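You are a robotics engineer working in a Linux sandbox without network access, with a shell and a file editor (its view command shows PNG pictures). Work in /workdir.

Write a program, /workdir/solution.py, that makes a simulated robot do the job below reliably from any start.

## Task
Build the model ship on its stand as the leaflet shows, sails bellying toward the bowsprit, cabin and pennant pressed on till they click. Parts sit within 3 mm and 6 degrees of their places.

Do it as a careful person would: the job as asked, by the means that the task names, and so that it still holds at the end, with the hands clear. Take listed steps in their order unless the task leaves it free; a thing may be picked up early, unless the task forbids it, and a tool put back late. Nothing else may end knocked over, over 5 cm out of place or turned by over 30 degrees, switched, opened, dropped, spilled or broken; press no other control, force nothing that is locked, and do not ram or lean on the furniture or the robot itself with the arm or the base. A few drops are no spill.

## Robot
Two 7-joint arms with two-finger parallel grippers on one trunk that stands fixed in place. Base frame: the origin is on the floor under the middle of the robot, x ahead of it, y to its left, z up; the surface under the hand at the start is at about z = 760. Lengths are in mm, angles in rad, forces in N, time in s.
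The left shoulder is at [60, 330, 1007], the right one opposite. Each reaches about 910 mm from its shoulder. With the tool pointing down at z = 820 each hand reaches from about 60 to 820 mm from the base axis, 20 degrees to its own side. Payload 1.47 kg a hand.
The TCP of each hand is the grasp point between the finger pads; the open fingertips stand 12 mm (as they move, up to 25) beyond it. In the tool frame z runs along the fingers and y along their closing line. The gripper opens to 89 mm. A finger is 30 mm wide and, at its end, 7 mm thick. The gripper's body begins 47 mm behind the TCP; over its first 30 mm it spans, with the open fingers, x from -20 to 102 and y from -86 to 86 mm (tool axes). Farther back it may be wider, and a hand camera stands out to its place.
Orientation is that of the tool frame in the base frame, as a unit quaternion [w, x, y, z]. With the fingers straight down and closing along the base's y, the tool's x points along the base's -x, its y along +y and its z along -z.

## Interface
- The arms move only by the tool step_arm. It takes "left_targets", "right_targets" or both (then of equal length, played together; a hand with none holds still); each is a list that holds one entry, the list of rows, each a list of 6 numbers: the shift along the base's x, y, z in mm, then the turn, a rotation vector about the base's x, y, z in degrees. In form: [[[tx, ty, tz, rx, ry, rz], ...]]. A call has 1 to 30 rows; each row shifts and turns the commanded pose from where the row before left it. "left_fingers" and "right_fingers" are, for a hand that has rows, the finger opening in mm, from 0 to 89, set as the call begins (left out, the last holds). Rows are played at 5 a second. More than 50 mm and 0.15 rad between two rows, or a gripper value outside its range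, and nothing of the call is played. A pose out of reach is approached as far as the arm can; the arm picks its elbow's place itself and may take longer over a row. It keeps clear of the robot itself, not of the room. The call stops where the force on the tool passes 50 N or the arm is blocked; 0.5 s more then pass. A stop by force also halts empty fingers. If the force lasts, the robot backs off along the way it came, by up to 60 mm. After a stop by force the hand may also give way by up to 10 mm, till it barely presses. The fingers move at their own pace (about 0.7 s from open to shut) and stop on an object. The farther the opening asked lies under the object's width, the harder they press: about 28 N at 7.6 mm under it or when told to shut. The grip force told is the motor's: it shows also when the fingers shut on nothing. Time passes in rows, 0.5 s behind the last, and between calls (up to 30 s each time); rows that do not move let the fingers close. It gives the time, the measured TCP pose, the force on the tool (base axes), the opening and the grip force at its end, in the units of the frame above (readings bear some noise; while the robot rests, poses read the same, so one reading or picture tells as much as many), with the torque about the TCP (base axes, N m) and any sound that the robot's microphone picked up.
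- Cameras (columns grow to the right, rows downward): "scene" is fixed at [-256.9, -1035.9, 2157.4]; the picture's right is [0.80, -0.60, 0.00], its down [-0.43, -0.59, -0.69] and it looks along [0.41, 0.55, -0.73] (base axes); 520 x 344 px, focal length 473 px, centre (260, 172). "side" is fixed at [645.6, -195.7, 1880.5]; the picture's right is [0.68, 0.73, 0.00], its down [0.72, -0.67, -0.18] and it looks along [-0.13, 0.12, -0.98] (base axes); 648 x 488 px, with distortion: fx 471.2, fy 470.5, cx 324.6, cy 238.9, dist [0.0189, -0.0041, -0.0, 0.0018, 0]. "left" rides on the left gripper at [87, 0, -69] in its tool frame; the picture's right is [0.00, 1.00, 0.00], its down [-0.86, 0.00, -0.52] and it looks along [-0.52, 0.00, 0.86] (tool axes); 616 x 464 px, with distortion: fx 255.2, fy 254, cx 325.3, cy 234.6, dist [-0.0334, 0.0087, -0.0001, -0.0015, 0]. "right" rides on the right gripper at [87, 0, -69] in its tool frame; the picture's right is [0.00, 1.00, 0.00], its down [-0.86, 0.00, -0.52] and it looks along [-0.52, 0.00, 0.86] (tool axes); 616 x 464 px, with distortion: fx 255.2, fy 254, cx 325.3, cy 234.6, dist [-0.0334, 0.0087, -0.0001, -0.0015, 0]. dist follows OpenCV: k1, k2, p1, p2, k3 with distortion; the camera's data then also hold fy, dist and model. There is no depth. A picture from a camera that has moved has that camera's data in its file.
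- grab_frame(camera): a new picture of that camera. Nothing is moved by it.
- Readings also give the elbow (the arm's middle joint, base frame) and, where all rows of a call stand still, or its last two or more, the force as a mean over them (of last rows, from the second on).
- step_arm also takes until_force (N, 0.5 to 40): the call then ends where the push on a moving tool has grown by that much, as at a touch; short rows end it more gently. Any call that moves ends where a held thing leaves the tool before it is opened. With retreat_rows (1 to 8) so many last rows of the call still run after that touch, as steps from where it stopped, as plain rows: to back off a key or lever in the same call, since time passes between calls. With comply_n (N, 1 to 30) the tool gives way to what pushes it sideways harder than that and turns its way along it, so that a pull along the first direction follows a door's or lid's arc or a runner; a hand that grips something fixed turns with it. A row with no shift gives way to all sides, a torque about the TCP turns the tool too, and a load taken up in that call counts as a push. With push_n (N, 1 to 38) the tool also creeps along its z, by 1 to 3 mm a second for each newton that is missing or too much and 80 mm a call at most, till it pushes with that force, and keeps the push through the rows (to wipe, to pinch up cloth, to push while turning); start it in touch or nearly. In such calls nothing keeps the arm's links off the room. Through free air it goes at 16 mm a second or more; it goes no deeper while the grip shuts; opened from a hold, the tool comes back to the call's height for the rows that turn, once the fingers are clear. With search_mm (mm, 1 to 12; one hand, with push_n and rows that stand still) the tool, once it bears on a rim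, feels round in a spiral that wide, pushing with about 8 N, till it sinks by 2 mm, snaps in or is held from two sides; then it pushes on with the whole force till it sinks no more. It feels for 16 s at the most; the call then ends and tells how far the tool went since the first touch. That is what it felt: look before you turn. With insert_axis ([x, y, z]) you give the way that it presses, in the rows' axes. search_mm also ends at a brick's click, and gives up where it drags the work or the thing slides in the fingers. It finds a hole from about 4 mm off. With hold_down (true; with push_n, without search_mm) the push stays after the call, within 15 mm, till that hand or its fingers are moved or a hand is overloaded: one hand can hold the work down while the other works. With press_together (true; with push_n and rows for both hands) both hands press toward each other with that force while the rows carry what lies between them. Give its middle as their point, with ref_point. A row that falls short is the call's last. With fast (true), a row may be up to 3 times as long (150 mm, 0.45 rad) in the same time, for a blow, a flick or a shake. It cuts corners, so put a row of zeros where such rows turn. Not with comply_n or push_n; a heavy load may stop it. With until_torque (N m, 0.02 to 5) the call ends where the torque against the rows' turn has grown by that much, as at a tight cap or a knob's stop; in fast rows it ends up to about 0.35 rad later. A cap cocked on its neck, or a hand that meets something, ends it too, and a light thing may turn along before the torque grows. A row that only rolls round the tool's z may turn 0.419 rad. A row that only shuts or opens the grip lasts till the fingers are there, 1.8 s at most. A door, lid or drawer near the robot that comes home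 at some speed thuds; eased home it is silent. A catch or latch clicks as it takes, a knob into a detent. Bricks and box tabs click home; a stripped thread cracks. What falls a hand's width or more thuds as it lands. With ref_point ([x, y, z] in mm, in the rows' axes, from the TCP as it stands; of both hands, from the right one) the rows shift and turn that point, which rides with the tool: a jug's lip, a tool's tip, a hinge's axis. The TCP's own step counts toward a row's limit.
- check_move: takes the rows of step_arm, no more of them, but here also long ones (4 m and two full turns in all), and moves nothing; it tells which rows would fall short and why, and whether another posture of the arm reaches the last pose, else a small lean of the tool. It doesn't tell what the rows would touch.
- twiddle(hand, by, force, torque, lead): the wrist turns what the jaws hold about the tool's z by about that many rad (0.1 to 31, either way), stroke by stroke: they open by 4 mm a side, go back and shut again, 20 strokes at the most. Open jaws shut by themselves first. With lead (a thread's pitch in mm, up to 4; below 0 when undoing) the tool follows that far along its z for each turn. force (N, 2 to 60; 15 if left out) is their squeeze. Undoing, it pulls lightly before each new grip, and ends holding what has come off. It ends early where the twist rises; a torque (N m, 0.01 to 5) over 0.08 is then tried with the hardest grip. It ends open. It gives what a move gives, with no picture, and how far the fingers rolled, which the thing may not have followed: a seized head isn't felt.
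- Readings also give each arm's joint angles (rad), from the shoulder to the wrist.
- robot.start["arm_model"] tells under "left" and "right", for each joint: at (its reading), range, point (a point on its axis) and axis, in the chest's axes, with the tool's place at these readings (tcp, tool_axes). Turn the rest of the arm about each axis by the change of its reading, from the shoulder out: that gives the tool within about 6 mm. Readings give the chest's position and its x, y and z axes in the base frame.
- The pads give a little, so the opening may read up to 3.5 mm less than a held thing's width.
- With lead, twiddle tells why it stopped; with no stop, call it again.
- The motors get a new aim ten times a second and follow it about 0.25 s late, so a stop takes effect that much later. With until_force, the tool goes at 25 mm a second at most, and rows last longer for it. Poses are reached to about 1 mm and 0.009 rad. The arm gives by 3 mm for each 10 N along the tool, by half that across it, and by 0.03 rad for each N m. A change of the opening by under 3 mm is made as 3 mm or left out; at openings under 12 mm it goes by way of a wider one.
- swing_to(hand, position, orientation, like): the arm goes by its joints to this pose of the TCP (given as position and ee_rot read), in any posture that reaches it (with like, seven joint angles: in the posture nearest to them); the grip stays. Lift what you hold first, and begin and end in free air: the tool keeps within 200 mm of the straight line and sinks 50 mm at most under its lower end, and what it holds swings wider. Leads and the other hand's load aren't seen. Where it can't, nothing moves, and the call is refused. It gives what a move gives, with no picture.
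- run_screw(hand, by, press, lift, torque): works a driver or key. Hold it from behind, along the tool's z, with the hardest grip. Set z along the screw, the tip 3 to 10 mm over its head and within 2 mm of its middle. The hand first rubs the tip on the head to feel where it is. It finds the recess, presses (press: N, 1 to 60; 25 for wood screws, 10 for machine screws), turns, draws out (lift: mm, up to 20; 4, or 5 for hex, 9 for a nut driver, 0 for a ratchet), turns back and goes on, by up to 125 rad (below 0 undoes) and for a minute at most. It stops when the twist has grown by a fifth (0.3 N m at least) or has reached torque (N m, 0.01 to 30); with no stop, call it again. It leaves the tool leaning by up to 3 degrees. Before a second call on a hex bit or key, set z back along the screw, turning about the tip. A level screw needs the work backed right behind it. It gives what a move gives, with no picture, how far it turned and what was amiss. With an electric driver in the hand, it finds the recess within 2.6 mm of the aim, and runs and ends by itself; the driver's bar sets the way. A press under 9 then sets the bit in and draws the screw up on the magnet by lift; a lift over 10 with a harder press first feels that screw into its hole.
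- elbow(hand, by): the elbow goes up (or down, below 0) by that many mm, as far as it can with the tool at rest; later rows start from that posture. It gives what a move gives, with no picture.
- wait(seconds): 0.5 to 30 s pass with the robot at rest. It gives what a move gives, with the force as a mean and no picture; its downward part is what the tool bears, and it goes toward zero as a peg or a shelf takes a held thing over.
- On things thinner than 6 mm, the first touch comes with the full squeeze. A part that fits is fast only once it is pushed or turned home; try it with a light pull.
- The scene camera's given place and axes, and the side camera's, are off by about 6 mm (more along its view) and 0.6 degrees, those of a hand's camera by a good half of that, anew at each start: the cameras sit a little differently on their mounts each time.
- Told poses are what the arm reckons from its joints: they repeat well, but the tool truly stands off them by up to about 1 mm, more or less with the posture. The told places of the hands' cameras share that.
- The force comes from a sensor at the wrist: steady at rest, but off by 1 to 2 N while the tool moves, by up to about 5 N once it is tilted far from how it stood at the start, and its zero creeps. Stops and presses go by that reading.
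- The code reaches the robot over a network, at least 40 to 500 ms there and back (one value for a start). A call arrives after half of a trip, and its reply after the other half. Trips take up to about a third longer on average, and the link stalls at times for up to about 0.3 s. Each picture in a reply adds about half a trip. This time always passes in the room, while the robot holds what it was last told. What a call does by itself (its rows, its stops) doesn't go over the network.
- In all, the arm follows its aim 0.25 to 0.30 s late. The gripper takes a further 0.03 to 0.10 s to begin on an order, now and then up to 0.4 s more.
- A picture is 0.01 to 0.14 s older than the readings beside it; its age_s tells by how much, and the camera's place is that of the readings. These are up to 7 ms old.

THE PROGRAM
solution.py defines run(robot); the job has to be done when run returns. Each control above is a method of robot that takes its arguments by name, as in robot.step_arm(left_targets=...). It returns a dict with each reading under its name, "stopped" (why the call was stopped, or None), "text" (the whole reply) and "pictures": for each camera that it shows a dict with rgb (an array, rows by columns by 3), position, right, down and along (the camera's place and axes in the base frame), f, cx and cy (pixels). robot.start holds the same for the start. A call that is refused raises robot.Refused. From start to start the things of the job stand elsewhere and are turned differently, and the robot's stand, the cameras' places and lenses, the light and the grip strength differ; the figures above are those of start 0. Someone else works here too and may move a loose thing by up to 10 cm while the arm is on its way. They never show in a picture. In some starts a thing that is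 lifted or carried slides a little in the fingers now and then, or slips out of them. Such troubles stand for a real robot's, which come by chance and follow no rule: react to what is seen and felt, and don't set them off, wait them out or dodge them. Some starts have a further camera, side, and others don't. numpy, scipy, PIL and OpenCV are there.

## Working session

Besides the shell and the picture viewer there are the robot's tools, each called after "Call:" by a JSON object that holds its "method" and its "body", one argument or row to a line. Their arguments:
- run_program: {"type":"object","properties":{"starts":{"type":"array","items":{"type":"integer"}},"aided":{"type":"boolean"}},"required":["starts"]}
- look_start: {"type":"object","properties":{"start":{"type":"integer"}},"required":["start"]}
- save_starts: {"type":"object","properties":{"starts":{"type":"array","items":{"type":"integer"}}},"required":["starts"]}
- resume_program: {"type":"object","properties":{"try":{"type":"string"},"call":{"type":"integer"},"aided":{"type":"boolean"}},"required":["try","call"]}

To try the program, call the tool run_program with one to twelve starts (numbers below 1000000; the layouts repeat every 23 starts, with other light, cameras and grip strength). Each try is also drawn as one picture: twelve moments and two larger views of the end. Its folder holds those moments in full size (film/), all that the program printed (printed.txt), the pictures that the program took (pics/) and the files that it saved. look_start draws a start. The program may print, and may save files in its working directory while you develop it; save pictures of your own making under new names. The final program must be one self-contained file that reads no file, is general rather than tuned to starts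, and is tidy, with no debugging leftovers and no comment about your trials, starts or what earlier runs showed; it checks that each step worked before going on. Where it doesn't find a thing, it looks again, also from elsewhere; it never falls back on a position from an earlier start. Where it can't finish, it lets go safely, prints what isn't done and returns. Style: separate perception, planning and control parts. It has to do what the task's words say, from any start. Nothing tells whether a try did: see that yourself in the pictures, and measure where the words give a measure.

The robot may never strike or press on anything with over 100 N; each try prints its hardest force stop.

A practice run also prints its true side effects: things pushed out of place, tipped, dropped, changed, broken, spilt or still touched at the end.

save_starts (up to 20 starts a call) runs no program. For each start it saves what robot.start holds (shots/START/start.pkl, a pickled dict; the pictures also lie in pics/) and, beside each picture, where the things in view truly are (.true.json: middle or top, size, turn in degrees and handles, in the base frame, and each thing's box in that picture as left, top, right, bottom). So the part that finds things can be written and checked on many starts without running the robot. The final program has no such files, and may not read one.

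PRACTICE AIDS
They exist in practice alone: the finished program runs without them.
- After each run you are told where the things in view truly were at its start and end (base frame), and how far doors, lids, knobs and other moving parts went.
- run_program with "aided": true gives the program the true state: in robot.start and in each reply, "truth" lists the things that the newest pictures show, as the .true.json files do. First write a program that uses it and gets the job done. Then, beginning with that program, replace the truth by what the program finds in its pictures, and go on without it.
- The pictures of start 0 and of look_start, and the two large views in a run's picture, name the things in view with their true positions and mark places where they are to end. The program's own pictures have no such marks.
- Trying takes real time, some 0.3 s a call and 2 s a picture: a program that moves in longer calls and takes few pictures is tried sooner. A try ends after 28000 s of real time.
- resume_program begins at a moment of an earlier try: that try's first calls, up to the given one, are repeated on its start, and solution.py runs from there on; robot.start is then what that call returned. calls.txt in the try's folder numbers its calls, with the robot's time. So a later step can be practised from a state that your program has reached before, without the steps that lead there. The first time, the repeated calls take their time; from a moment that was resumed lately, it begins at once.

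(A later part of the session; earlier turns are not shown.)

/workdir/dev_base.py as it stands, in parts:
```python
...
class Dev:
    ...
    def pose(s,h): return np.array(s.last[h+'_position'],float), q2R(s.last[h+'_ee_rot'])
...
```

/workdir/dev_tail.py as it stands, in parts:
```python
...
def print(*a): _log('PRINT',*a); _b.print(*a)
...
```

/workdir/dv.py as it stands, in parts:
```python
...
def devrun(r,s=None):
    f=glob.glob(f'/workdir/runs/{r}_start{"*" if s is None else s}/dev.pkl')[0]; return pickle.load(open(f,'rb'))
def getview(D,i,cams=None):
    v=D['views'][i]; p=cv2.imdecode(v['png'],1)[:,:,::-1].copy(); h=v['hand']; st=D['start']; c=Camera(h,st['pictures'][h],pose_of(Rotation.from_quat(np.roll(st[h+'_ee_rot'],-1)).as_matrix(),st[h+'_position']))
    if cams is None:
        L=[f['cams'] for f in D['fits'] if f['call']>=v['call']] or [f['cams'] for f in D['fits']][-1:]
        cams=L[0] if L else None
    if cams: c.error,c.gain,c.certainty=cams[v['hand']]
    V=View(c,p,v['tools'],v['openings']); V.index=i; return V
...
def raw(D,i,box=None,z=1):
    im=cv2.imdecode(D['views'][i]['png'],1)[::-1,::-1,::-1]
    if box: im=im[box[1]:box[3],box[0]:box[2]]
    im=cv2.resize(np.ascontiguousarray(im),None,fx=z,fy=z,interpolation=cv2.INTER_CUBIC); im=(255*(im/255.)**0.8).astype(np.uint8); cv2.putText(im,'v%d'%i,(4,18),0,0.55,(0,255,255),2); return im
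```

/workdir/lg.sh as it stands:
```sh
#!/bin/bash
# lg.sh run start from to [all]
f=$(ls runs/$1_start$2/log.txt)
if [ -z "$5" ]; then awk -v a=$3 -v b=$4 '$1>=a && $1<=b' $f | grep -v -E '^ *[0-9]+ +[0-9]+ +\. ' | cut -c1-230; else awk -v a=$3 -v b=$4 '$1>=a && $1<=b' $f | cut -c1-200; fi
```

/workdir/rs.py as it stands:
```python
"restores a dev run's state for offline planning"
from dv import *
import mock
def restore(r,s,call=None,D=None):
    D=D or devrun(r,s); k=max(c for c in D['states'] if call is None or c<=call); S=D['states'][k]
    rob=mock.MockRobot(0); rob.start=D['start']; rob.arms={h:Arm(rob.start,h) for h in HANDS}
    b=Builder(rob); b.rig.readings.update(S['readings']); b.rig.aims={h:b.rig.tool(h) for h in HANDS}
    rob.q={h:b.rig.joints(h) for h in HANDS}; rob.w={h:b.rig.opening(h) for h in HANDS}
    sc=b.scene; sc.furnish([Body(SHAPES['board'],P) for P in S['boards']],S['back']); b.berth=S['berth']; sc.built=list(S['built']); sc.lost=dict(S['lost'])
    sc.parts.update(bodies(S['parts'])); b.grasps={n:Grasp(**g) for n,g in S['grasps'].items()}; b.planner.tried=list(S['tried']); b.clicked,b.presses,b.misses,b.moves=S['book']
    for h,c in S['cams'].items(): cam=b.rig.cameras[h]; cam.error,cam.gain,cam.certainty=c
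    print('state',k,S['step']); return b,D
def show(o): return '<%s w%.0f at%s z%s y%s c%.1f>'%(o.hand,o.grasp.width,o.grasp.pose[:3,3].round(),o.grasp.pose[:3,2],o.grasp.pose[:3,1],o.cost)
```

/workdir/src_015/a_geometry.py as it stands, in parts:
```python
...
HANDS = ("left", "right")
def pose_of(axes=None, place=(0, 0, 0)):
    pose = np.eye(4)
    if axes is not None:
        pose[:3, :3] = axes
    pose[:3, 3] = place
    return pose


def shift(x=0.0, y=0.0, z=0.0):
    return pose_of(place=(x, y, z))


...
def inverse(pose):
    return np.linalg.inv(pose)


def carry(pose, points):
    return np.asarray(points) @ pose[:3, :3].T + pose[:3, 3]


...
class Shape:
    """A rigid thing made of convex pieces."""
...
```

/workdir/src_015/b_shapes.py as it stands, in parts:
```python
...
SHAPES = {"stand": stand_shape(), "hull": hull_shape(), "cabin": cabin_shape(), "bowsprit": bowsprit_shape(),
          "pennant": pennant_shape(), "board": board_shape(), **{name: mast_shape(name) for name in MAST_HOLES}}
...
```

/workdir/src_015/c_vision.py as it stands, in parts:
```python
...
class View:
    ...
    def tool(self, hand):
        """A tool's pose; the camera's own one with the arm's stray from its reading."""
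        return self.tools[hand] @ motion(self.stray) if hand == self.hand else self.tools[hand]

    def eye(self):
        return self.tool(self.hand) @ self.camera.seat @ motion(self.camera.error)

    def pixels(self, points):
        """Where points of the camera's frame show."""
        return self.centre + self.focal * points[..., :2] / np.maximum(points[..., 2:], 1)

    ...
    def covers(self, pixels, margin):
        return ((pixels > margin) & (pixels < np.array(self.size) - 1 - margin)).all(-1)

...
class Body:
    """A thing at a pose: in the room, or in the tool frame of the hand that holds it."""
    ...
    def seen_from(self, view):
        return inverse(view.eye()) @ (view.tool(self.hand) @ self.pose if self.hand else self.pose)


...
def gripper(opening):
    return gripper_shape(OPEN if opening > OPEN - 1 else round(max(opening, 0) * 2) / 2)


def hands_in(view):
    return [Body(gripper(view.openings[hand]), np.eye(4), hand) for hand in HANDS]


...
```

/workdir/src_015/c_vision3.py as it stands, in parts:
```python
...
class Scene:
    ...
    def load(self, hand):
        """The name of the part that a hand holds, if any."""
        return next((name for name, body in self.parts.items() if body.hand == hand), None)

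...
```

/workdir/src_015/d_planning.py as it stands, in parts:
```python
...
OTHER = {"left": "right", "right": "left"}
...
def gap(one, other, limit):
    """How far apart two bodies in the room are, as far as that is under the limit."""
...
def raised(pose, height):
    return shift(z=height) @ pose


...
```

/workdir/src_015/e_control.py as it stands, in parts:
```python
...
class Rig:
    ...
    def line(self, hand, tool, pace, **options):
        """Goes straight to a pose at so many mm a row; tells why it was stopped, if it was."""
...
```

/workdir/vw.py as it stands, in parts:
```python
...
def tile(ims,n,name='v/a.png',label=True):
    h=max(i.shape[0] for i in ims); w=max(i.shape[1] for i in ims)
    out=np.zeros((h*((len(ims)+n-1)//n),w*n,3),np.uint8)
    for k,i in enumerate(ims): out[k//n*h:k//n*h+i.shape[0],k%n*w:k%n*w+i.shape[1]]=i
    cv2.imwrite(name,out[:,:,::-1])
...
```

View /workdir/v/a.png

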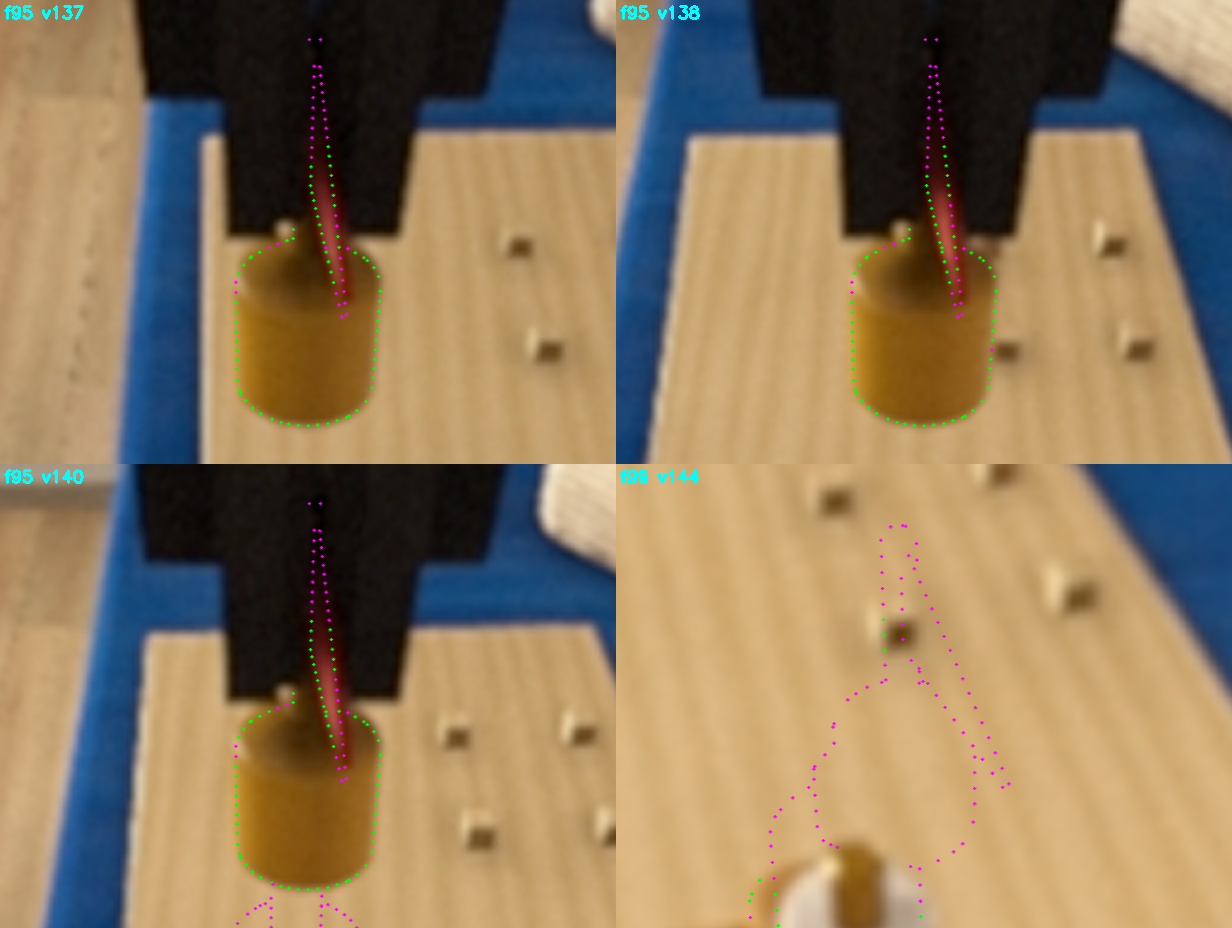

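```bash
cd /workdir && export OMP_NUM_THREADS=1 OPENBLAS_NUM_THREADS=1; cat > tr.py <<'E'
"tr.py RUN START name [from to]: changes in the truth"
import sys,pickle,glob
D=pickle.load(open(glob.glob(f'/workdir/runs/{sys.argv[1]}_start{sys.argv[2]}/dev.pkl')[0],'rb'))
T=D['truth']; a,b=(int(sys.argv[4]),int(sys.argv[5])) if len(sys.argv)>4 else (0,9999); last={}
for c in sorted(T):
    for n,t in T[c].items():
        if any(w in n for w in sys.argv[3].split(',')) and a<=c<=b:
            s=' '.join(str(v) for k,v in t.items() if k not in('name','box','size'))
            if last.get(n)!=s: print(c,n,s)
            last[n]=s
E
python3 tr.py 015 4 tall,short 330 760; ./lg.sh 015 4 396 428 all | cut -c1-170
```

```text
330 short mast [525.0, -240.0, 772.0] -141.0 93 [741.0, 802.0]
330 tall mast [624.0, -11.0, 969.0] -90.0 1 [864.0, 1074.0]
331 tall mast [594.0, -29.0, 968.0] -90.0 0 [863.0, 1074.0]
332 tall mast [594.0, -29.0, 969.0] -90.0 1 [863.0, 1074.0]
334 tall mast [595.0, -30.0, 954.0] -91.0 1 [849.0, 1060.0]
335 tall mast [595.0, -30.0, 954.0] -91.0 1 [848.0, 1059.0]
337 tall mast [594.0, -31.0, 952.0] -91.0 1 [846.0, 1057.0]
338 tall mast [594.0, -30.0, 928.0] -91.0 1 [823.0, 1034.0]
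339 tall mast [594.0, -30.0, 928.0] -91.0 1 [823.0, 1033.0]
341 tall mast [594.0, -29.0, 928.0] -91.0 0 [823.0, 1033.0]
369 short mast [525.0, -241.0, 775.0] -156.0 89 [746.0, 804.0]
370 short mast [524.0, -240.0, 819.0] -156.0 89 [790.0, 848.0]
373 short mast [583.0, -240.0, 824.0] -156.0 89 [795.0, 853.0]
374 short mast [610.0, -246.0, 875.0] -177.0 80 [833.0, 917.0]
375 short mast [656.0, -238.0, 887.0] 177.0 73 [838.0, 936.0]
376 short mast [761.0, -66.0, 883.0] 139.0 66 [832.0, 933.0]
377 short mast [762.0, -66.0, 883.0] 139.0 66 [832.0, 933.0]
378 short mast [762.0, -67.0, 883.0] 139.0 66 [832.0, 933.0]
379 short mast [762.0, -67.0, 883.0] 138.0 66 [832.0, 933.0]
380 short mast [762.0, -66.0, 883.0] 139.0 66 [832.0, 933.0]
381 short mast [762.0, -66.0, 883.0] 138.0 66 [832.0, 934.0]
382 short mast [762.0, -66.0, 883.0] 138.0 66 [832.0, 933.0]
384 short mast [761.0, -66.0, 883.0] 138.0 66 [832.0, 933.0]
385 short mast [762.0, -66.0, 883.0] 138.0 66 [832.0, 933.0]
387 short mast [762.0, -66.0, 883.0] 138.0 66 [832.0, 934.0]
388 short mast [762.0, -66.0, 883.0] 138.0 66 [832.0, 933.0]
392 short mast [761.0, -66.0, 883.0] 138.0 66 [832.0, 933.0]
393 short mast [762.0, -66.0, 883.0] 138.0 66 [832.0, 934.0]
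394 short mast [761.0, -66.0, 883.0] 138.0 66 [832.0, 933.0]
395 short mast [761.0, -67.0, 883.0] 138.0 66 [832.0, 934.0]
398 short mast [761.0, -67.0, 883.0] 138.0 66 [832.0, 933.0]
399 short mast [761.0, -67.0, 883.0] 138.0 66 [832.0, 934.0]
400 short mast [697.0, -24.0, 930.0] -2.0 47 [857.0, 1003.0]
401 short mast [656.0, 71.0, 965.0] -100.0 8 [895.0, 1035.0]
402 short mast [593.0, 27.0, 966.0] -91.0 1 [900.0, 1031.0]
403 short mast [596.0, 21.0, 936.0] -91.0 1 [871.0, 1002.0]
404 short mast [591.0, 28.0, 970.0] -91.0 1 [904.0, 1036.0]
405 short mast [591.0, 28.0, 970.0] -91.0 1 [905.0, 1036.0]
407 short mast [596.0, 21.0, 936.0] -91.0 1 [871.0, 1002.0]
408 short mast [596.0, 21.0, 936.0] -91.0 1 [870.0, 1002.0]
409 short mast [596.0, 21.0, 936.0] -91.0 1 [871.0, 1002.0]
410 short mast [596.0, 21.0, 915.0] -91.0 1 [849.0, 980.0]
413 short mast [596.0, 21.0, 912.0] -91.0 1 [846.0, 977.0]
414 short mast [596.0, 21.0, 888.0] -91.0 1 [823.0, 954.0]
414 tall mast [591.0, -35.0, 928.0] -91.0 4 [820.0, 1036.0]
415 short mast [596.0, 21.0, 888.0] -91.0 1 [823.0, 953.0]
417 short mast [596.0, 22.0, 888.0] -91.0 0 [823.0, 953.0]
554 tall mast [591.0, -35.0, 928.0] -91.0 5 [820.0, 1036.0]
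718 tall mast [591.0, -35.0, 928.0] -91.0 4 [820.0, 1036.0]
720 tall mast [591.0, -35.0, 928.0] -91.0 4 [820.0, 1035.0]
732 tall mast [591.0, -34.0, 928.0] -91.0 4 [820.0, 1035.0]
734 tall mast [592.0, -34.0, 928.0] -91.0 4 [821.0, 1035.0]
736 tall mast [591.0, -34.0, 928.0] -91.0 4 [821.0, 1035.0]
737 tall mast [591.0, -35.0, 928.0] -91.0 5 [820.0, 1036.0]
397   641   FIT58 track v[76]  q0 0.74 best 0.74/162 n1 short mast [ 0.5  1.1  1.4 -0.7  1.  -0.1] 
398   643  . swing R [ 629.1 -348.7 1045.7] F [-0.3  0.1  0. ] w 29.2    
399   646  . swing R [ 400.9 -479.4 1060.1] F [-0.1  0.1  0.1] w 29.2    
399   646  LINE_UP short mast <left w16 at[ -2.  -2. 118.] z[ 0.2  0.1 -1. ] y[ 0.5 -0.9 -0. ] c0.2>
399   646   path left 6s
400   655   . swing L [696.6  29.4 976.5] F [-0.5  0.4  0.2] w 16.0    
401   658   . swing L [ 653.7   87.9 1032.5] F [-0.3  0.4  0.1] w 16.0    
402   659   . swing L [ 595.8   36.2 1034.6] F [-0.3  0.5  0.2] w 16.0    
403   660   . step_ L [ 599.3   29.8 1005.5] F [-0.1  0.5  0.2] w 16.0    
404   662   . step_ L [ 594.5   37.4 1039.1] F [-0.2  0.8  0.2] w 16.0    
407   664   . step_ L [ 599.7   29.9 1005.2] F [-0.3  0.3  0.5] w 16.0    
409   665   FIT59 track v[78]  q0 0.69 best 0.69/151 n1 short mast [ 0.3 -0.7 -0.4  0.4 -0.1  0.1] 
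409   665   FIT60 locate_ship v[77,78] True q0 0.69 best 0.69/1162 n1 stand [ 0.2  0.5 -0.9  0.1 -0.1 -0.1] 
409   665   FIT61 measure v[77,78]  q0.73/305 short mast [-0.6  0.3 -0.2 -0.1 -0.3 -0.1] stand [-0.   0.   0.2  0.   0.   0. ] 
410   667   . step_ L [599.   30.8 983.6] F [-0.2  0.2  0.5] w 16.0    
412   668   FIT62 measure v[77,79]  q0.70/302 short mast [-0.4  0.4 -0.3 -0.2 -0.3 -0. ] stand [-0.4  0.2  0.1  0.1  0.1 -0. ] 
412   668  INSERT short mast
413   670   . step_ L [599.   31.  980.7] F [-0.5  0.5  0.6] w 16.0    
414   677   . step_ L [598.6  30.8 957.3] F [-0.4  0.4  0.7] w 16.0 {'until_force': 4.0}   
415   678   . step_ L [598.7  30.8 957.3] F [-0.3  0.2  0.8] w 16.0 {'until_force': 4.0}  5 (left hand): TOUCH; the commanded pose now lies on th 
415   678  RELEASE short mast
416   679   . step_ L [598.7  30.8 957.3] F [-0.3  0.3  0.6] w 16.0    
417   680   . step_ L [598.6  30.8 957.2] F [-0.3  0.3  0.4] w 27.6 {'left_fingers': 28.0}   
418   682   . step_ L [ 589.5   44.5 1020.3] F [-0.2  0.6  0.2] w 27.6    
419   684  . step_ L [ 589.4   44.5 1020. ] F [-0.3  0.6  0.3] w 88.8 {'left_fingers': 89.0}   
420   685  . step_ L [ 555.2   23.9 1019.3] F [-0.1 -0.1  0.7] w 88.8    
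423   688  . step_ L [ 625.1   64.  1019.7] F [-0.1  0.1  0.3] w 88.8    
426   690  . step_ L [ 590.2   44.4 1019.5] F [-0.4  0.4  0.3] w 88.8    
428   692  FIT63 locate_ship v[80,81,82] True q0 0.47 best 0.47/2393 n9 stand [ 0.6 -0.4 -0.5 -0.5 -0.3 -0.7] 8s
428   692  FIT64 measure v[80,81,82]  q0.69/399 short mast [-0.5 -0.4  1.3 -0.3  0.4  0.5] stand [0. 0. 0. 0. 0. 0.] 
428   692  JUDGE short mast True off seat [ 0.3 -0.3 -0.3 -0.3 -0.1  0.6]
428   692 PUT_ON middle mast
428   692  fetching middle mast 7s
```

```bash
cd /workdir && export OMP_NUM_THREADS=1 OPENBLAS_NUM_THREADS=1; cat > t33.py <<'E'
from rs import *
b,D=restore('015',4,415)
sc=b.scene; tool=b.rig.tool('left'); tall=sc.parts['tall mast']
print(tool.round(2), tall.pose.round(2))
for up in (0,5,10,20,30,45):
  for w in (16,28):
    g=gripper(w); r=[]
    for p in g.pieces:
        d=gap(Body(Shape([p]),raised(tool,up)),tall,30)
        if d<30: r.append('%s %.1f'%(p.name,d))
    print(up,w,r)
print(carry(inverse(tool)@tall.pose,[[0,0,193],[0,0,183],[0,0,165]]))
for p in tall.shape.pieces:
    d=gap(Body(gripper(16),tool),Body(Shape([p]),tall.pose),20)
    if d<20: print(p.name,round(d,1),carry(inverse(tool)@tall.pose,p.points.mean(0)))
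ims=[raw(D,i) for i in (78,79,80,82)]; tile(ims,2)
E
python3 t33.py
```

```text
state 415 release
[[  0.48  -0.87   0.14 598.7 ]
 [ -0.84  -0.5   -0.21  30.8 ]
 [  0.25  -0.02  -0.97 957.3 ]
 [  0.     0.     0.     1.  ]] [[ -0.01   1.    -0.   600.03]
 [ -1.    -0.01   0.   -21.29]
 [  0.     0.     1.   840.95]
 [  0.     0.     0.     1.  ]]
0 16 ['body 11.7', 'camera 8.6', 'pad 23.1', 'back 25.7', 'knuckle 27.7', 'link 24.6']
0 28 ['body 11.7', 'camera 8.6', 'pad 21.6', 'back 21.0', 'knuckle 24.8', 'link 24.8']
5 16 ['body 16.5', 'camera 12.6', 'pad 23.1', 'back 25.2', 'knuckle 26.8', 'link 23.7']
5 28 ['body 16.5', 'camera 12.6', 'pad 21.4', 'back 20.4', 'knuckle 23.8', 'link 23.4']
10 16 ['body 21.2', 'camera 16.8', 'pad 23.1', 'back 24.4', 'knuckle 25.7', 'link 23.2']
10 28 ['body 21.2', 'camera 16.8', 'pad 20.8', 'back 19.7', 'knuckle 22.8', 'link 22.6']
20 16 ['body 21.2', 'camera 25.2', 'pad 23.1', 'back 25.3', 'knuckle 23.8', 'link 21.5']
20 28 ['body 21.2', 'camera 25.2', 'pad 20.1', 'back 21.8', 'knuckle 20.8', 'link 21.5']
30 16 ['body 22.4', 'pad 23.1', 'back 27.4', 'knuckle 24.2', 'link 23.7']
30 28 ['body 22.4', 'pad 20.4', 'back 23.9', 'knuckle 21.2', 'link 23.7']
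45 16 ['body 29.4', 'pad 21.9', 'back 25.3']
45 28 ['body 29.4', 'pad 20.7', 'back 21.0', 'knuckle 28.6']
[[ 62.45  23.78 -63.51]
 [ 60.02  23.93 -53.81]
 [ 55.65  24.2  -36.35]]
knob 14.8 [ 57.55  24.08 -43.95]
pin 8.6 [ 61.52  23.84 -59.82]
yard 11.7 [ 56.84  29.05 -27.93]
sail 15.8 [ 44.1   42.04 -23.09]
```

View /workdir/v/a.png

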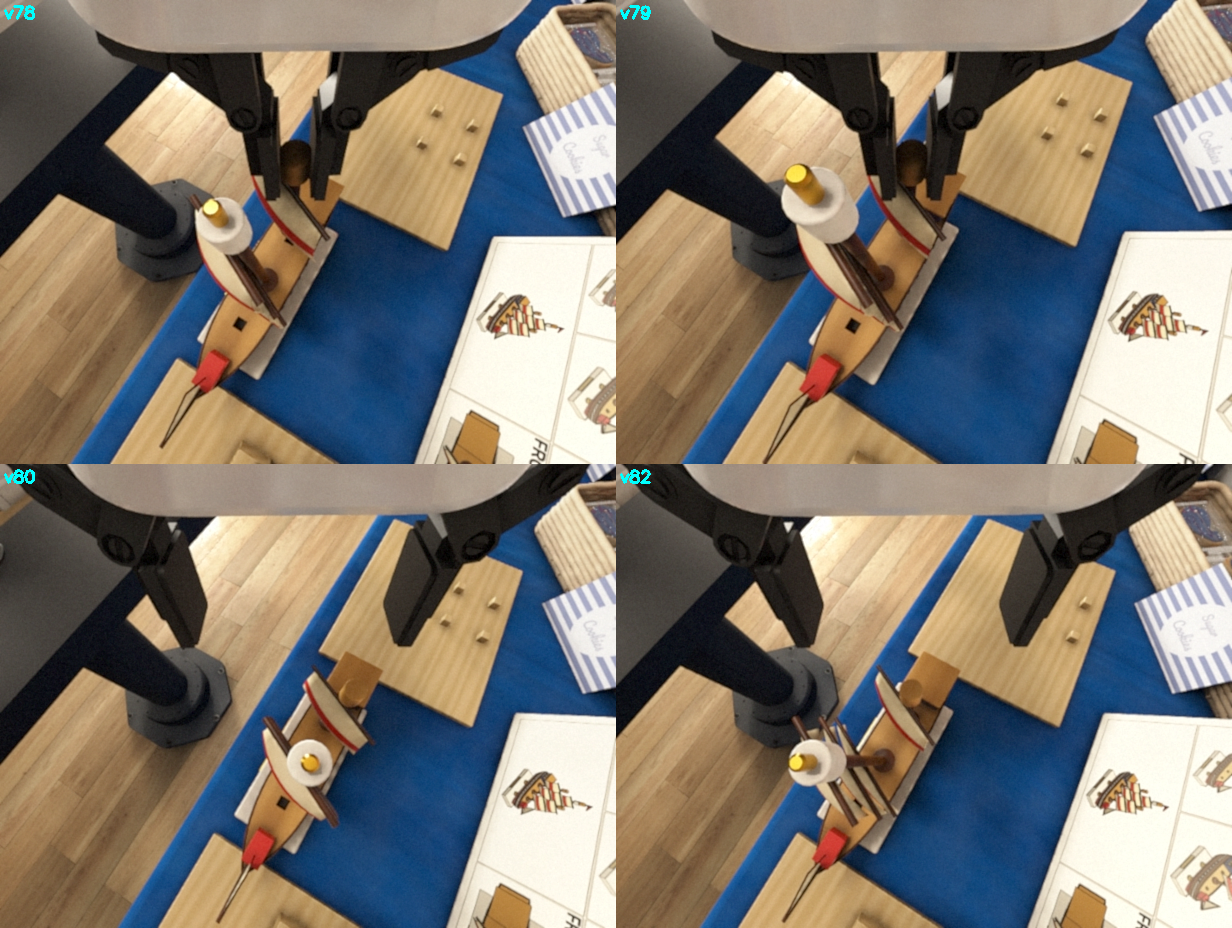

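```bash
cd /workdir && export OMP_NUM_THREADS=1 OPENBLAS_NUM_THREADS=1; cat lib.py | head -60; cat > t34.py <<'E'
from dv import *
res=[]
for s in (0,1,2,3,4,11):
    D=devrun('015',s)
    for i,v in enumerate(D['views']):
        h=v['hand']; o=OTHER[h]; eye=v['tools'][h]@shift(87,0,-69)
        V=None
        p=carry(v['tools'][o],[60,0,-70]); d=np.linalg.norm(p-eye[:3,3])
        if d<330:
            V=getview(D,i); q=carry(inverse(V.eye()),p); px=V.pixels(q)
            if q[2]>30 and V.covers(px,30):
                res.append((d,s,i,carry(inverse(v['tools'][o]),eye[:3,3]).round()))
for r in sorted(res,key=lambda r:r[0])[:60]: print(round(r[0]),*r[1:])
E
python3 t34.py
```

```text
import glob as _g, os as _os
for _f in sorted(_g.glob('/workdir/src/*.py')): exec(compile(open(_f).read(),_f,'exec'))
import pickle,time
from vw import tile
np.set_printoptions(precision=2,suppress=True,linewidth=170)
def qpose(p): return pose_of(p[1],p[0])
def mkviews(S,cams=None):
    cams=cams or {h:Camera(h,s,qpose(s[h+'_pose'])) for s in S[::-1] for h in [s['cam']]}
    V=[View(cams[s['cam']],s['rgb'],{h:qpose(s[h+'_pose']) for h in HANDS},{h:s[h+'_w'] for h in HANDS}) for s in S]
    return V,cams
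def overlay(view,bodies,z=3,box=None,scenery=(),outl=None,txt=None,size=None,draw=True,gamma=0.8,hands=False):
    present=list(bodies)+list(scenery)+hands_in(view)
    if hands: bodies=list(bodies)+[b for b in present[-2:] if b.hand==view.hand]
    O=[Outline(view,b,[o for o in present if o is not b],spacing=2.0) for b in bodies]
    for o in O: o.match(2)
    if box is None:
        px=np.vstack([view.pixels(carry(b.seen_from(view),b.shape.corners)) for b in bodies[:1]]); px=np.clip(px,0,view.size)
        box=np.r_[px.min(0)-8,px.max(0)+8]
    x0,y0,x1,y1=box
    if size:
        z=min(size[0]/(x1-x0),size[1]/(y1-y0)); cx,cy=(x0+x1)/2,(y0+y1)/2; x0,x1=cx-size[0]/z/2,cx+size[0]/z/2; y0,y1=cy-size[1]/z/2,cy+size[1]/z/2
    M=np.array([[-z,0,z*x1],[0,-z,z*y1]],float)
    im=cv2.warpAffine(view.image,M,(int(round((x1-x0)*z)),int(round((y1-y0)*z))),flags=cv2.INTER_CUBIC)
    im=(255*(im.clip(0,255)/255)**gamma).astype(np.uint8)
    if draw:
      for o in O:
        if not len(o.points): continue
        px=view.pixels(carry(o.body.seen_from(view),o.points)); q=px@M[:,:2].T+M[:,2]
        for p,a in zip(q,o.agreement()): cv2.circle(im,(int(p[0]*8),int(p[1]*8)),8,(0,255,0) if a>0.4 else (255,0,255),-1,cv2.LINE_AA,3)
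    if txt is not None: cv2.putText(im,str(txt),(4,18),0,0.55,(0,255,255),2)
    return im
def tpose(t,name):
    "upright pose from truth"
    sh=SHAPES[name]; return shift(*t['centre'])@turn(Z,t['yaw'])@shift(*-sh.centre)
TN={'stand':'ship stand','hull':'ship hull','cabin':'stern cabin','bowsprit':'bowsprit','pennant':'pennant cap','tall mast':'tall mast','middle mast':'middle mast','short mast':'short mast'}
def quality(O,body=None):
    a=np.concatenate([o.agreement() for o in O if body is None or o.body is body]+[[]]); return (round(a.mean(),2) if len(a) else 0),len(a)
191 4 129 [ 152. -114.   52.]
191 1 77 [205. -36.  49.]
202 1 109 [260.  23. -87.]
202 1 107 [260. -16. -98.]
210 1 75 [205. -13.  82.]
211 1 108 [262.  61. -77.]
217 4 127 [ 141. -151.   62.]
220 4 128 [ 190. -124.   56.]
220 1 76 [215. -68.  72.]
227 4 100 [248. -56.  45.]
231 4 101 [248. -20.  63.]
238 3 63 [229. -74.  81.]
241 4 99 [248.  16.  79.]
242 3 64 [229. -38.  99.]
244 2 59 [254. -61.  65.]
246 2 94 [286. -68.   2.]
251 3 62 [228.  -2. 117.]
251 1 97 [288. -12.  35.]
252 2 95 [288. -38.  30.]
252 1 96 [287. -51.  26.]
253 2 96 [228. -50. 112.]
255 1 98 [227. -15. 122.]
257 1 95 [289.  27.  45.]
258 0 62 [260. -54.  84.]
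261 0 74 [-193.  -16. -131.]
261 3 65 [163. -38. 167.]
263 0 76 [-194.  -52. -115.]
263 2 93 [290.  -9.  57.]
264 2 57 [318. -47. -39.]
264 0 60 [315. -60. -36.]
271 0 75 [-194.  -88.  -99.]
271 0 61 [320. -38.  -4.]
273 2 58 [321. -44.   1.]
274 2 71 [-202.  -79.  -90.]
281 2 73 [-202. -101.  -57.]
284 0 59 [325. -15.  29.]
288 2 56 [322. -39.  41.]
294 2 72 [-202. -124.  -24.]
305 4 76 [-189.   51.   99.]
319 4 74 [-248.   61.  -12.]
319 3 83 [-172.   36.  146.]
326 4 75 [-250.   40.   20.]
327 0 112 [-187.   29.  142.]
329 3 81 [-234.   72.   60.]
```

```bash
cd /workdir && export OMP_NUM_THREADS=1 OPENBLAS_NUM_THREADS=1; cat > t35.py <<'E'
from dv import *
ims=[]
for s,i in ((4,127),(4,129),(1,108),(3,65),(1,77),(2,73)):
    D=devrun('015',s); V=getview(D,i); o=OTHER[V.hand]; b=hands_in(V)[HANDS.index(o)]
    c=V.pixels(carry(b.seen_from(V),[50,0,-75])); r=95; z=2.4
    M=np.array([[z,0,-z*(c[0]-r)],[0,z,-z*(c[1]-r)]]); im=cv2.warpAffine(V.image,M,(int(2*r*z),)*2,flags=cv2.INTER_CUBIC); im=(255*(im.clip(0,255)/255)**0.55).astype(np.uint8)
    for p in b.shape.pieces[:3]:
        for e in Shape([p]).edge_ends:
            q=V.pixels(carry(b.seen_from(V),e))@M[:,:2].T+M[:,2]; cv2.line(im,tuple(q[0].astype(int)),tuple(q[1].astype(int)),(0,255,0),1)
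    q=V.pixels(carry(b.seen_from(V),[[62,24,-63.5],[62,-24,-63.5]]))@M[:,:2].T+M[:,2]
    for x in q: cv2.circle(im,tuple(x.astype(int)),3,(255,0,0),-1)
    ims.append(im)
tile(ims,3)
E
python3 t35.py
```

```text
(no output)
```

View /workdir/v/a.png

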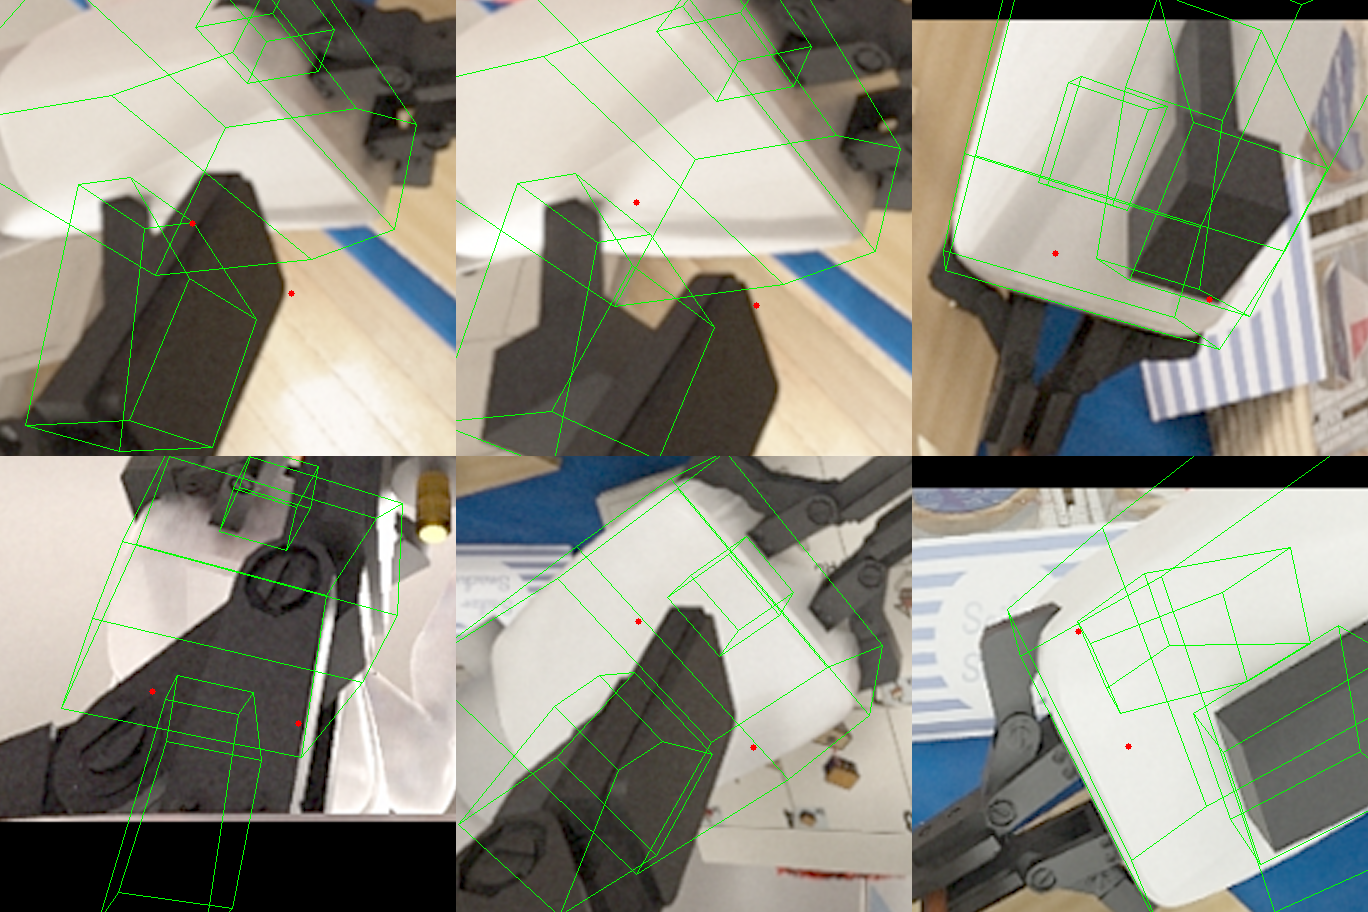

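```bash
cd /workdir && export OMP_NUM_THREADS=1 OPENBLAS_NUM_THREADS=1; python3 tr.py 015 4 hull,stand,cabin,bowsprit 400 430; cat > t36.py <<'E'
from rs import *
for r,s in [('015',0),('015',1),('015',2),('015',3),('015',4),('014',0),('014',1),('014',2),('014',3)]:
    D=devrun(r,s); T=D['truth']
    for c,S in D['states'].items():
        if S['step']=='release':
            for n,(P,h) in S['parts'].items():
                if h and n in ('short mast','middle mast','pennant') and 'tall mast' in S['built']:
                    rd=S['readings']; tool=pose_of(Rotation.from_quat(np.roll(rd[h+'_ee_rot'],-1)).as_matrix(),rd[h+'_position']); tall=Body(SHAPES['tall mast'],S['parts']['tall mast'][0])
                    if abs((tool@P)[2,3]-tall.pose[2,3])>8 : continue
                    g=gripper(28); res=['%s %.0f'%(p.name,d) for p in g.pieces for d in [gap(Body(Shape([p]),tool),tall,20)] if d<20]
                    tl=[T[k]['tall mast']['tilt'] for k in sorted(T) if c-6<=k<=c+12 and 'tall mast' in T[k]]
                    print(r,s,c,n,'pin at',carry(inverse(tool)@tall.pose,[0,0,193]).round(),res,tl[:1],max(tl),tl[-1:])
E
python3 t36.py
```

```text
400 ship stand [599.0, -19.0, 784.0] -90.0 0 [760.0, 809.0]
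400 ship hull [598.0, -19.0, 823.0] -90.0 0 [796.0, 850.0]
400 bowsprit [598.0, -136.0, 870.0] -90.0 0 [840.0, 900.0]
400 stern cabin [599.0, 75.0, 853.0] 90.0 0 [840.0, 866.0]
414 ship hull [599.0, -19.0, 823.0] -91.0 0 [796.0, 850.0]
414 bowsprit [597.0, -136.0, 870.0] -91.0 0 [840.0, 900.0]
414 stern cabin [600.0, 75.0, 853.0] 89.0 0 [840.0, 866.0]
015 0 424 short mast pin at [-69.   1. -58.] [] [0] 0 [0]
015 0 497 short mast pin at [-69.   0. -58.] [] [0] 0 [0]
015 0 610 middle mast pin at [-32.  -2. -50.] ['body 7', 'pad 9', 'back 17', 'knuckle 14', 'link 18', 'pad 14'] [0] 0 [0]
015 1 424 short mast pin at [ 63.  24. -62.] ['body 14', 'camera 9'] [0] 0 [0]
015 1 607 middle mast pin at [ 40.  -5. -49.] ['body 9', 'pad 14', 'pad 13', 'knuckle 19'] [0] 0 [0]
015 2 441 short mast pin at [-58.  24. -62.] ['plug 16'] [0] 0 [0]
015 2 589 middle mast pin at [-48.  -6. -40.] ['pad 9', 'back 17', 'knuckle 20', 'pad 16'] [0] 0 [0]
015 3 464 short mast pin at [ 52.  -1. -75.] ['body 10', 'camera 8'] [0] 0 [0]
015 3 540 middle mast pin at [ 47.   0. -38.] ['body 18', 'pad 14', 'pad 10', 'back 19'] [0] 0 [0]
015 4 415 short mast pin at [ 62.  24. -64.] ['body 12', 'camera 9'] [0] 4 [4]
015 4 555 middle mast pin at [-34.   1. -50.] ['body 8', 'pad 10', 'back 18', 'knuckle 15', 'link 18', 'pad 14'] [4] 5 [5]
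014 1 586 short mast pin at [ 69.  -1. -58.] ['camera 8'] [0] 0 [0]
014 1 665 middle mast pin at [-37.  -1. -47.] ['body 12', 'pad 11', 'back 19', 'knuckle 17', 'pad 15'] [0] 0 [0]
014 3 722 short mast pin at [ 49.  -1. -73.] ['body 9', 'camera 12'] [0] 0 [0]
```

```bash
cd /workdir && export OMP_NUM_THREADS=1 OPENBLAS_NUM_THREADS=1; ./lg.sh 015 0 420 500 | cut -c1-190; python3 tr.py 015 0 short 420 470; echo; ./lg.sh 015 2 362 400 all | cut -c1-170
```

```text
421   657   FIT65 measure v[78,79,81]  q0.71/838 short mast [-0.2 -0.   0.   0.  -0.1 -0.1] stand [ 0.1  0.   0.   0.1 -0.   0. ] 
421   657  INSERT short mast
424   669  RELEASE short mast
437   682  FIT66 locate_ship v[82,83,84] True q0 0.69 best 0.69/3442 n1 stand [ 0.2 -0.5  0.1 -0.1 -0.   0.3] 
437   682  FIT67 measure v[82,83,84]  q0.86/790 short mast [-1.1  1.3  0.5  0.4  0.8  6.2] stand [ 0.1 -0.2  0.1 -0.1 -0.  -0.1] 
437   682  JUDGE short mast False off seat [-0.4 -0.3  0.5 -0.6  0.3  6.1]
437   682  LOOK_AT  200 3
445   695   path right 3s
455   716  FIT68 locate_ship v[85,86,87] True q0 0.71 best 0.71/2983 n1 stand [ 1.1  2.6  0.4  0.5 -0.1 -0. ] 
455   716  FIT69 measure v[85,86,87]  q0.73/592 short mast [-0.  -0.1  0.2  0.   0.1 -0. ] stand [ 0.1  0.1  0.1 -0.  -0.  -0. ] 
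455   716  JUDGE short mast False off seat [-0.1 -0.4  0.6 -0.7  0.3  6.1]
455   716  RAISED the short mast does not sit in its place ['put_on', 'check', 'confirm']
455   716 PRINT Setback: the short mast does not sit in its place.
455   716 RECOVER
456   720 PUT_ON short mast
456   720  cornered [582. -58. 761.] h-90 3s
456   720  fetching short mast 3s
459   732  TAKE short mast <left w16 at[ -4.   0. 118.] z[ 0.3  0.  -1. ] y[0. 1. 0.] c0.2>
472   746   FIT70 sight v[88,89,90]  q0 0.84 best 0.84/767 n1 short mast [-0.8 -1.4 -0.5 -0.6  0.   0.1] 
479   759   FIT71 track v[91]  q0 0.84 best 0.84/276 n1 short mast [ 0.2  0.8  0.5  0.3 -0.   0.9] 
479   759  LINE_UP short mast <left w16 at[ -3.   0. 119.] z[ 0.3  0.  -1. ] y[-0.  1.  0.] c4.2>
491   771   FIT72 track v[94]  q0 0.81 best 0.81/282 n1 short mast [0.1 0.1 0.  0.  0.1 0.2] 
491   771   FIT73 locate_ship v[92,93,94] True q0 0.75 best 0.75/1644 n1 stand [-1.7 -1.8 -0.8 -0.2  0.3 -0.2] 
491   771   FIT74 measure v[92,93,94]  q0.84/851 short mast [-0.1 -0.1  0.1  0.1 -0.1 -0. ] stand [ 0.  -0.1  0.  -0.  -0.  -0. ] 
494   775   FIT75 measure v[92,93,95]  q0.84/872 short mast [-0.1  0.   0.1 -0.  -0.  -0. ] stand [-0.   0.   0.1  0.  -0.   0. ] 
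494   775  INSERT short mast
497   786  RELEASE short mast
420 short mast [578.0, -19.0, 913.0] -84.0 1 [847.0, 978.0]
422 short mast [577.0, -19.0, 909.0] -84.0 1 [844.0, 975.0]
423 short mast [577.0, -19.0, 903.0] -84.0 1 [838.0, 968.0]
424 short mast [578.0, -19.0, 888.0] -84.0 0 [823.0, 953.0]

364   660   . step_ L [ 518.8 -294.7  957.2] F [ 0.   0.3 -0.9] w 88.8    
367   664   . step_ L [ 497.7 -327.9  956.4] F [ 0.1  0.2 -0.9] w 88.8    
369   665   FIT54 track v[71,72,73]  q0 0.85 best 0.85/686 n1 short mast [-1.1 -0.6  0.6  3.1 -2.1  0.3] 
370   667   . step_ L [ 497.2 -327.3  955.3] F [ 0.4  0.2 -0.8] w 27.6 {'left_fingers': 28.0}   
371   668   . step_ L [ 495.4 -333.1  958.5] F [ 0.5  0.3 -1.2] w 27.6    
372   674   . step_ L [ 538.9 -356.6  917.3] F [ 0.2  0.2 -0.9] w 27.6 {'until_force': 4.0}   
373   676   . step_ L [ 538.8 -356.6  917.6] F [ 0.2  0.7 -0.7] w 16.0 {'left_fingers': 0.0}   
374   677   . step_ R [ 610.1 -411.5  881. ] F [1.9 2.  1.7] w 29.2 {'right_fingers': 29.6}   
375   680   . step_ R [ 592.8 -460.7  912.9] F [-0.5  0.   0.2] w 29.2    
376   682   . step_ R [ 588.9 -469.5  911.1] F [-0.2  0.4  0.2] w 29.2    
376   682   RAISED the arm fell short ['take', 'let_go', 'slide']
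376   682 PRINT Setback: the arm fell short.
376   682 RECOVER
377   684 PUT_ON short mast
377   684  LAY_ASIDE short mast
377   684   fetching short mast 2s
377   684   fetching short mast 2s
377   684   fetching short mast 2s
377   684   layby short mast 13s
378   700   . swing R [ 501.9 -496.3 1006.3] F [0.1 0.2 0. ] w 29.2    
379   702   . swing R [ 399.8 -559.4 1119.8] F [ 0.2  0.  -0.1] w 29.2    
379   702   SET_DOWN short mast <left w8 at[ -4.  -0. 118.] z[ 0.3  0.  -1. ] y[-0.  1.  0.] c0.9> [478. 181. 781.] h141
379   702    path left 17s
380   721    . swing L [ 526.5 -292.2 1101.7] F [ 0.5 -0.1 -1. ] w 16.0    
381   722    . swing L [ 677.2   74.1 1020.9] F [ 0.5  0.  -0.5] w 16.0    
382   725    . swing L [ 600.1  337.7 1046.8] F [ 0.6 -0.4 -0.9] w 16.0    
383   726    . swing L [560.9 313.5 949.2] F [ 0.9 -0.2 -0.4] w 16.0    
384   728    . swing L [481.3 289.3 856.3] F [ 0.9 -0.3 -0.7] w 16.0    
386   729    FIT55 track v[74]  q0 0.35 best 0.60/407 n68 short mast [13.9 -0.3 -3.5 -2.6 10.2 -7.8] 2s
387   733    . step_ L [483.2 286.3 847.4] F [ 0.4 -0.3 -0.7] w 16.0    
388   739    . step_ L [482.6 286.8 825.8] F [ 0.5 -0.1 -0.2] w 16.0 {'until_force': 2.5}  23 (left hand): TOUCH; the commanded pose now lies on t 
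388   739    RELEASE short mast
389   740     . step_ L [482.6 286.8 825.9] F [ 0.5 -0.2 -0.4] w 16.0    
390   741     . step_ L [482.6 286.8 825.9] F [ 0.7 -0.2 -0.4] w 29.6 {'left_fingers': 29.6}   
391   743     . step_ L [491.3 331.4 872.9] F [ 0.7 -0.4 -0.5] w 29.6    
392   745    . step_ L [491.5 331.8 873.1] F [ 0.8 -0.3 -0.8] w 88.4 {'left_fingers': 89.0}   
393   746    . step_ L [453.1 328.  884.1] F [ 0.7 -0.1 -0.5] w 88.4    
396   750    . step_ L [529.4 335.1 861.4] F [ 0.5 -0.3 -0.4] w 88.4    
399   754    . step_ L [491.3 331.6 872.5] F [ 0.7 -0.2 -0.5] w 88.4    
```

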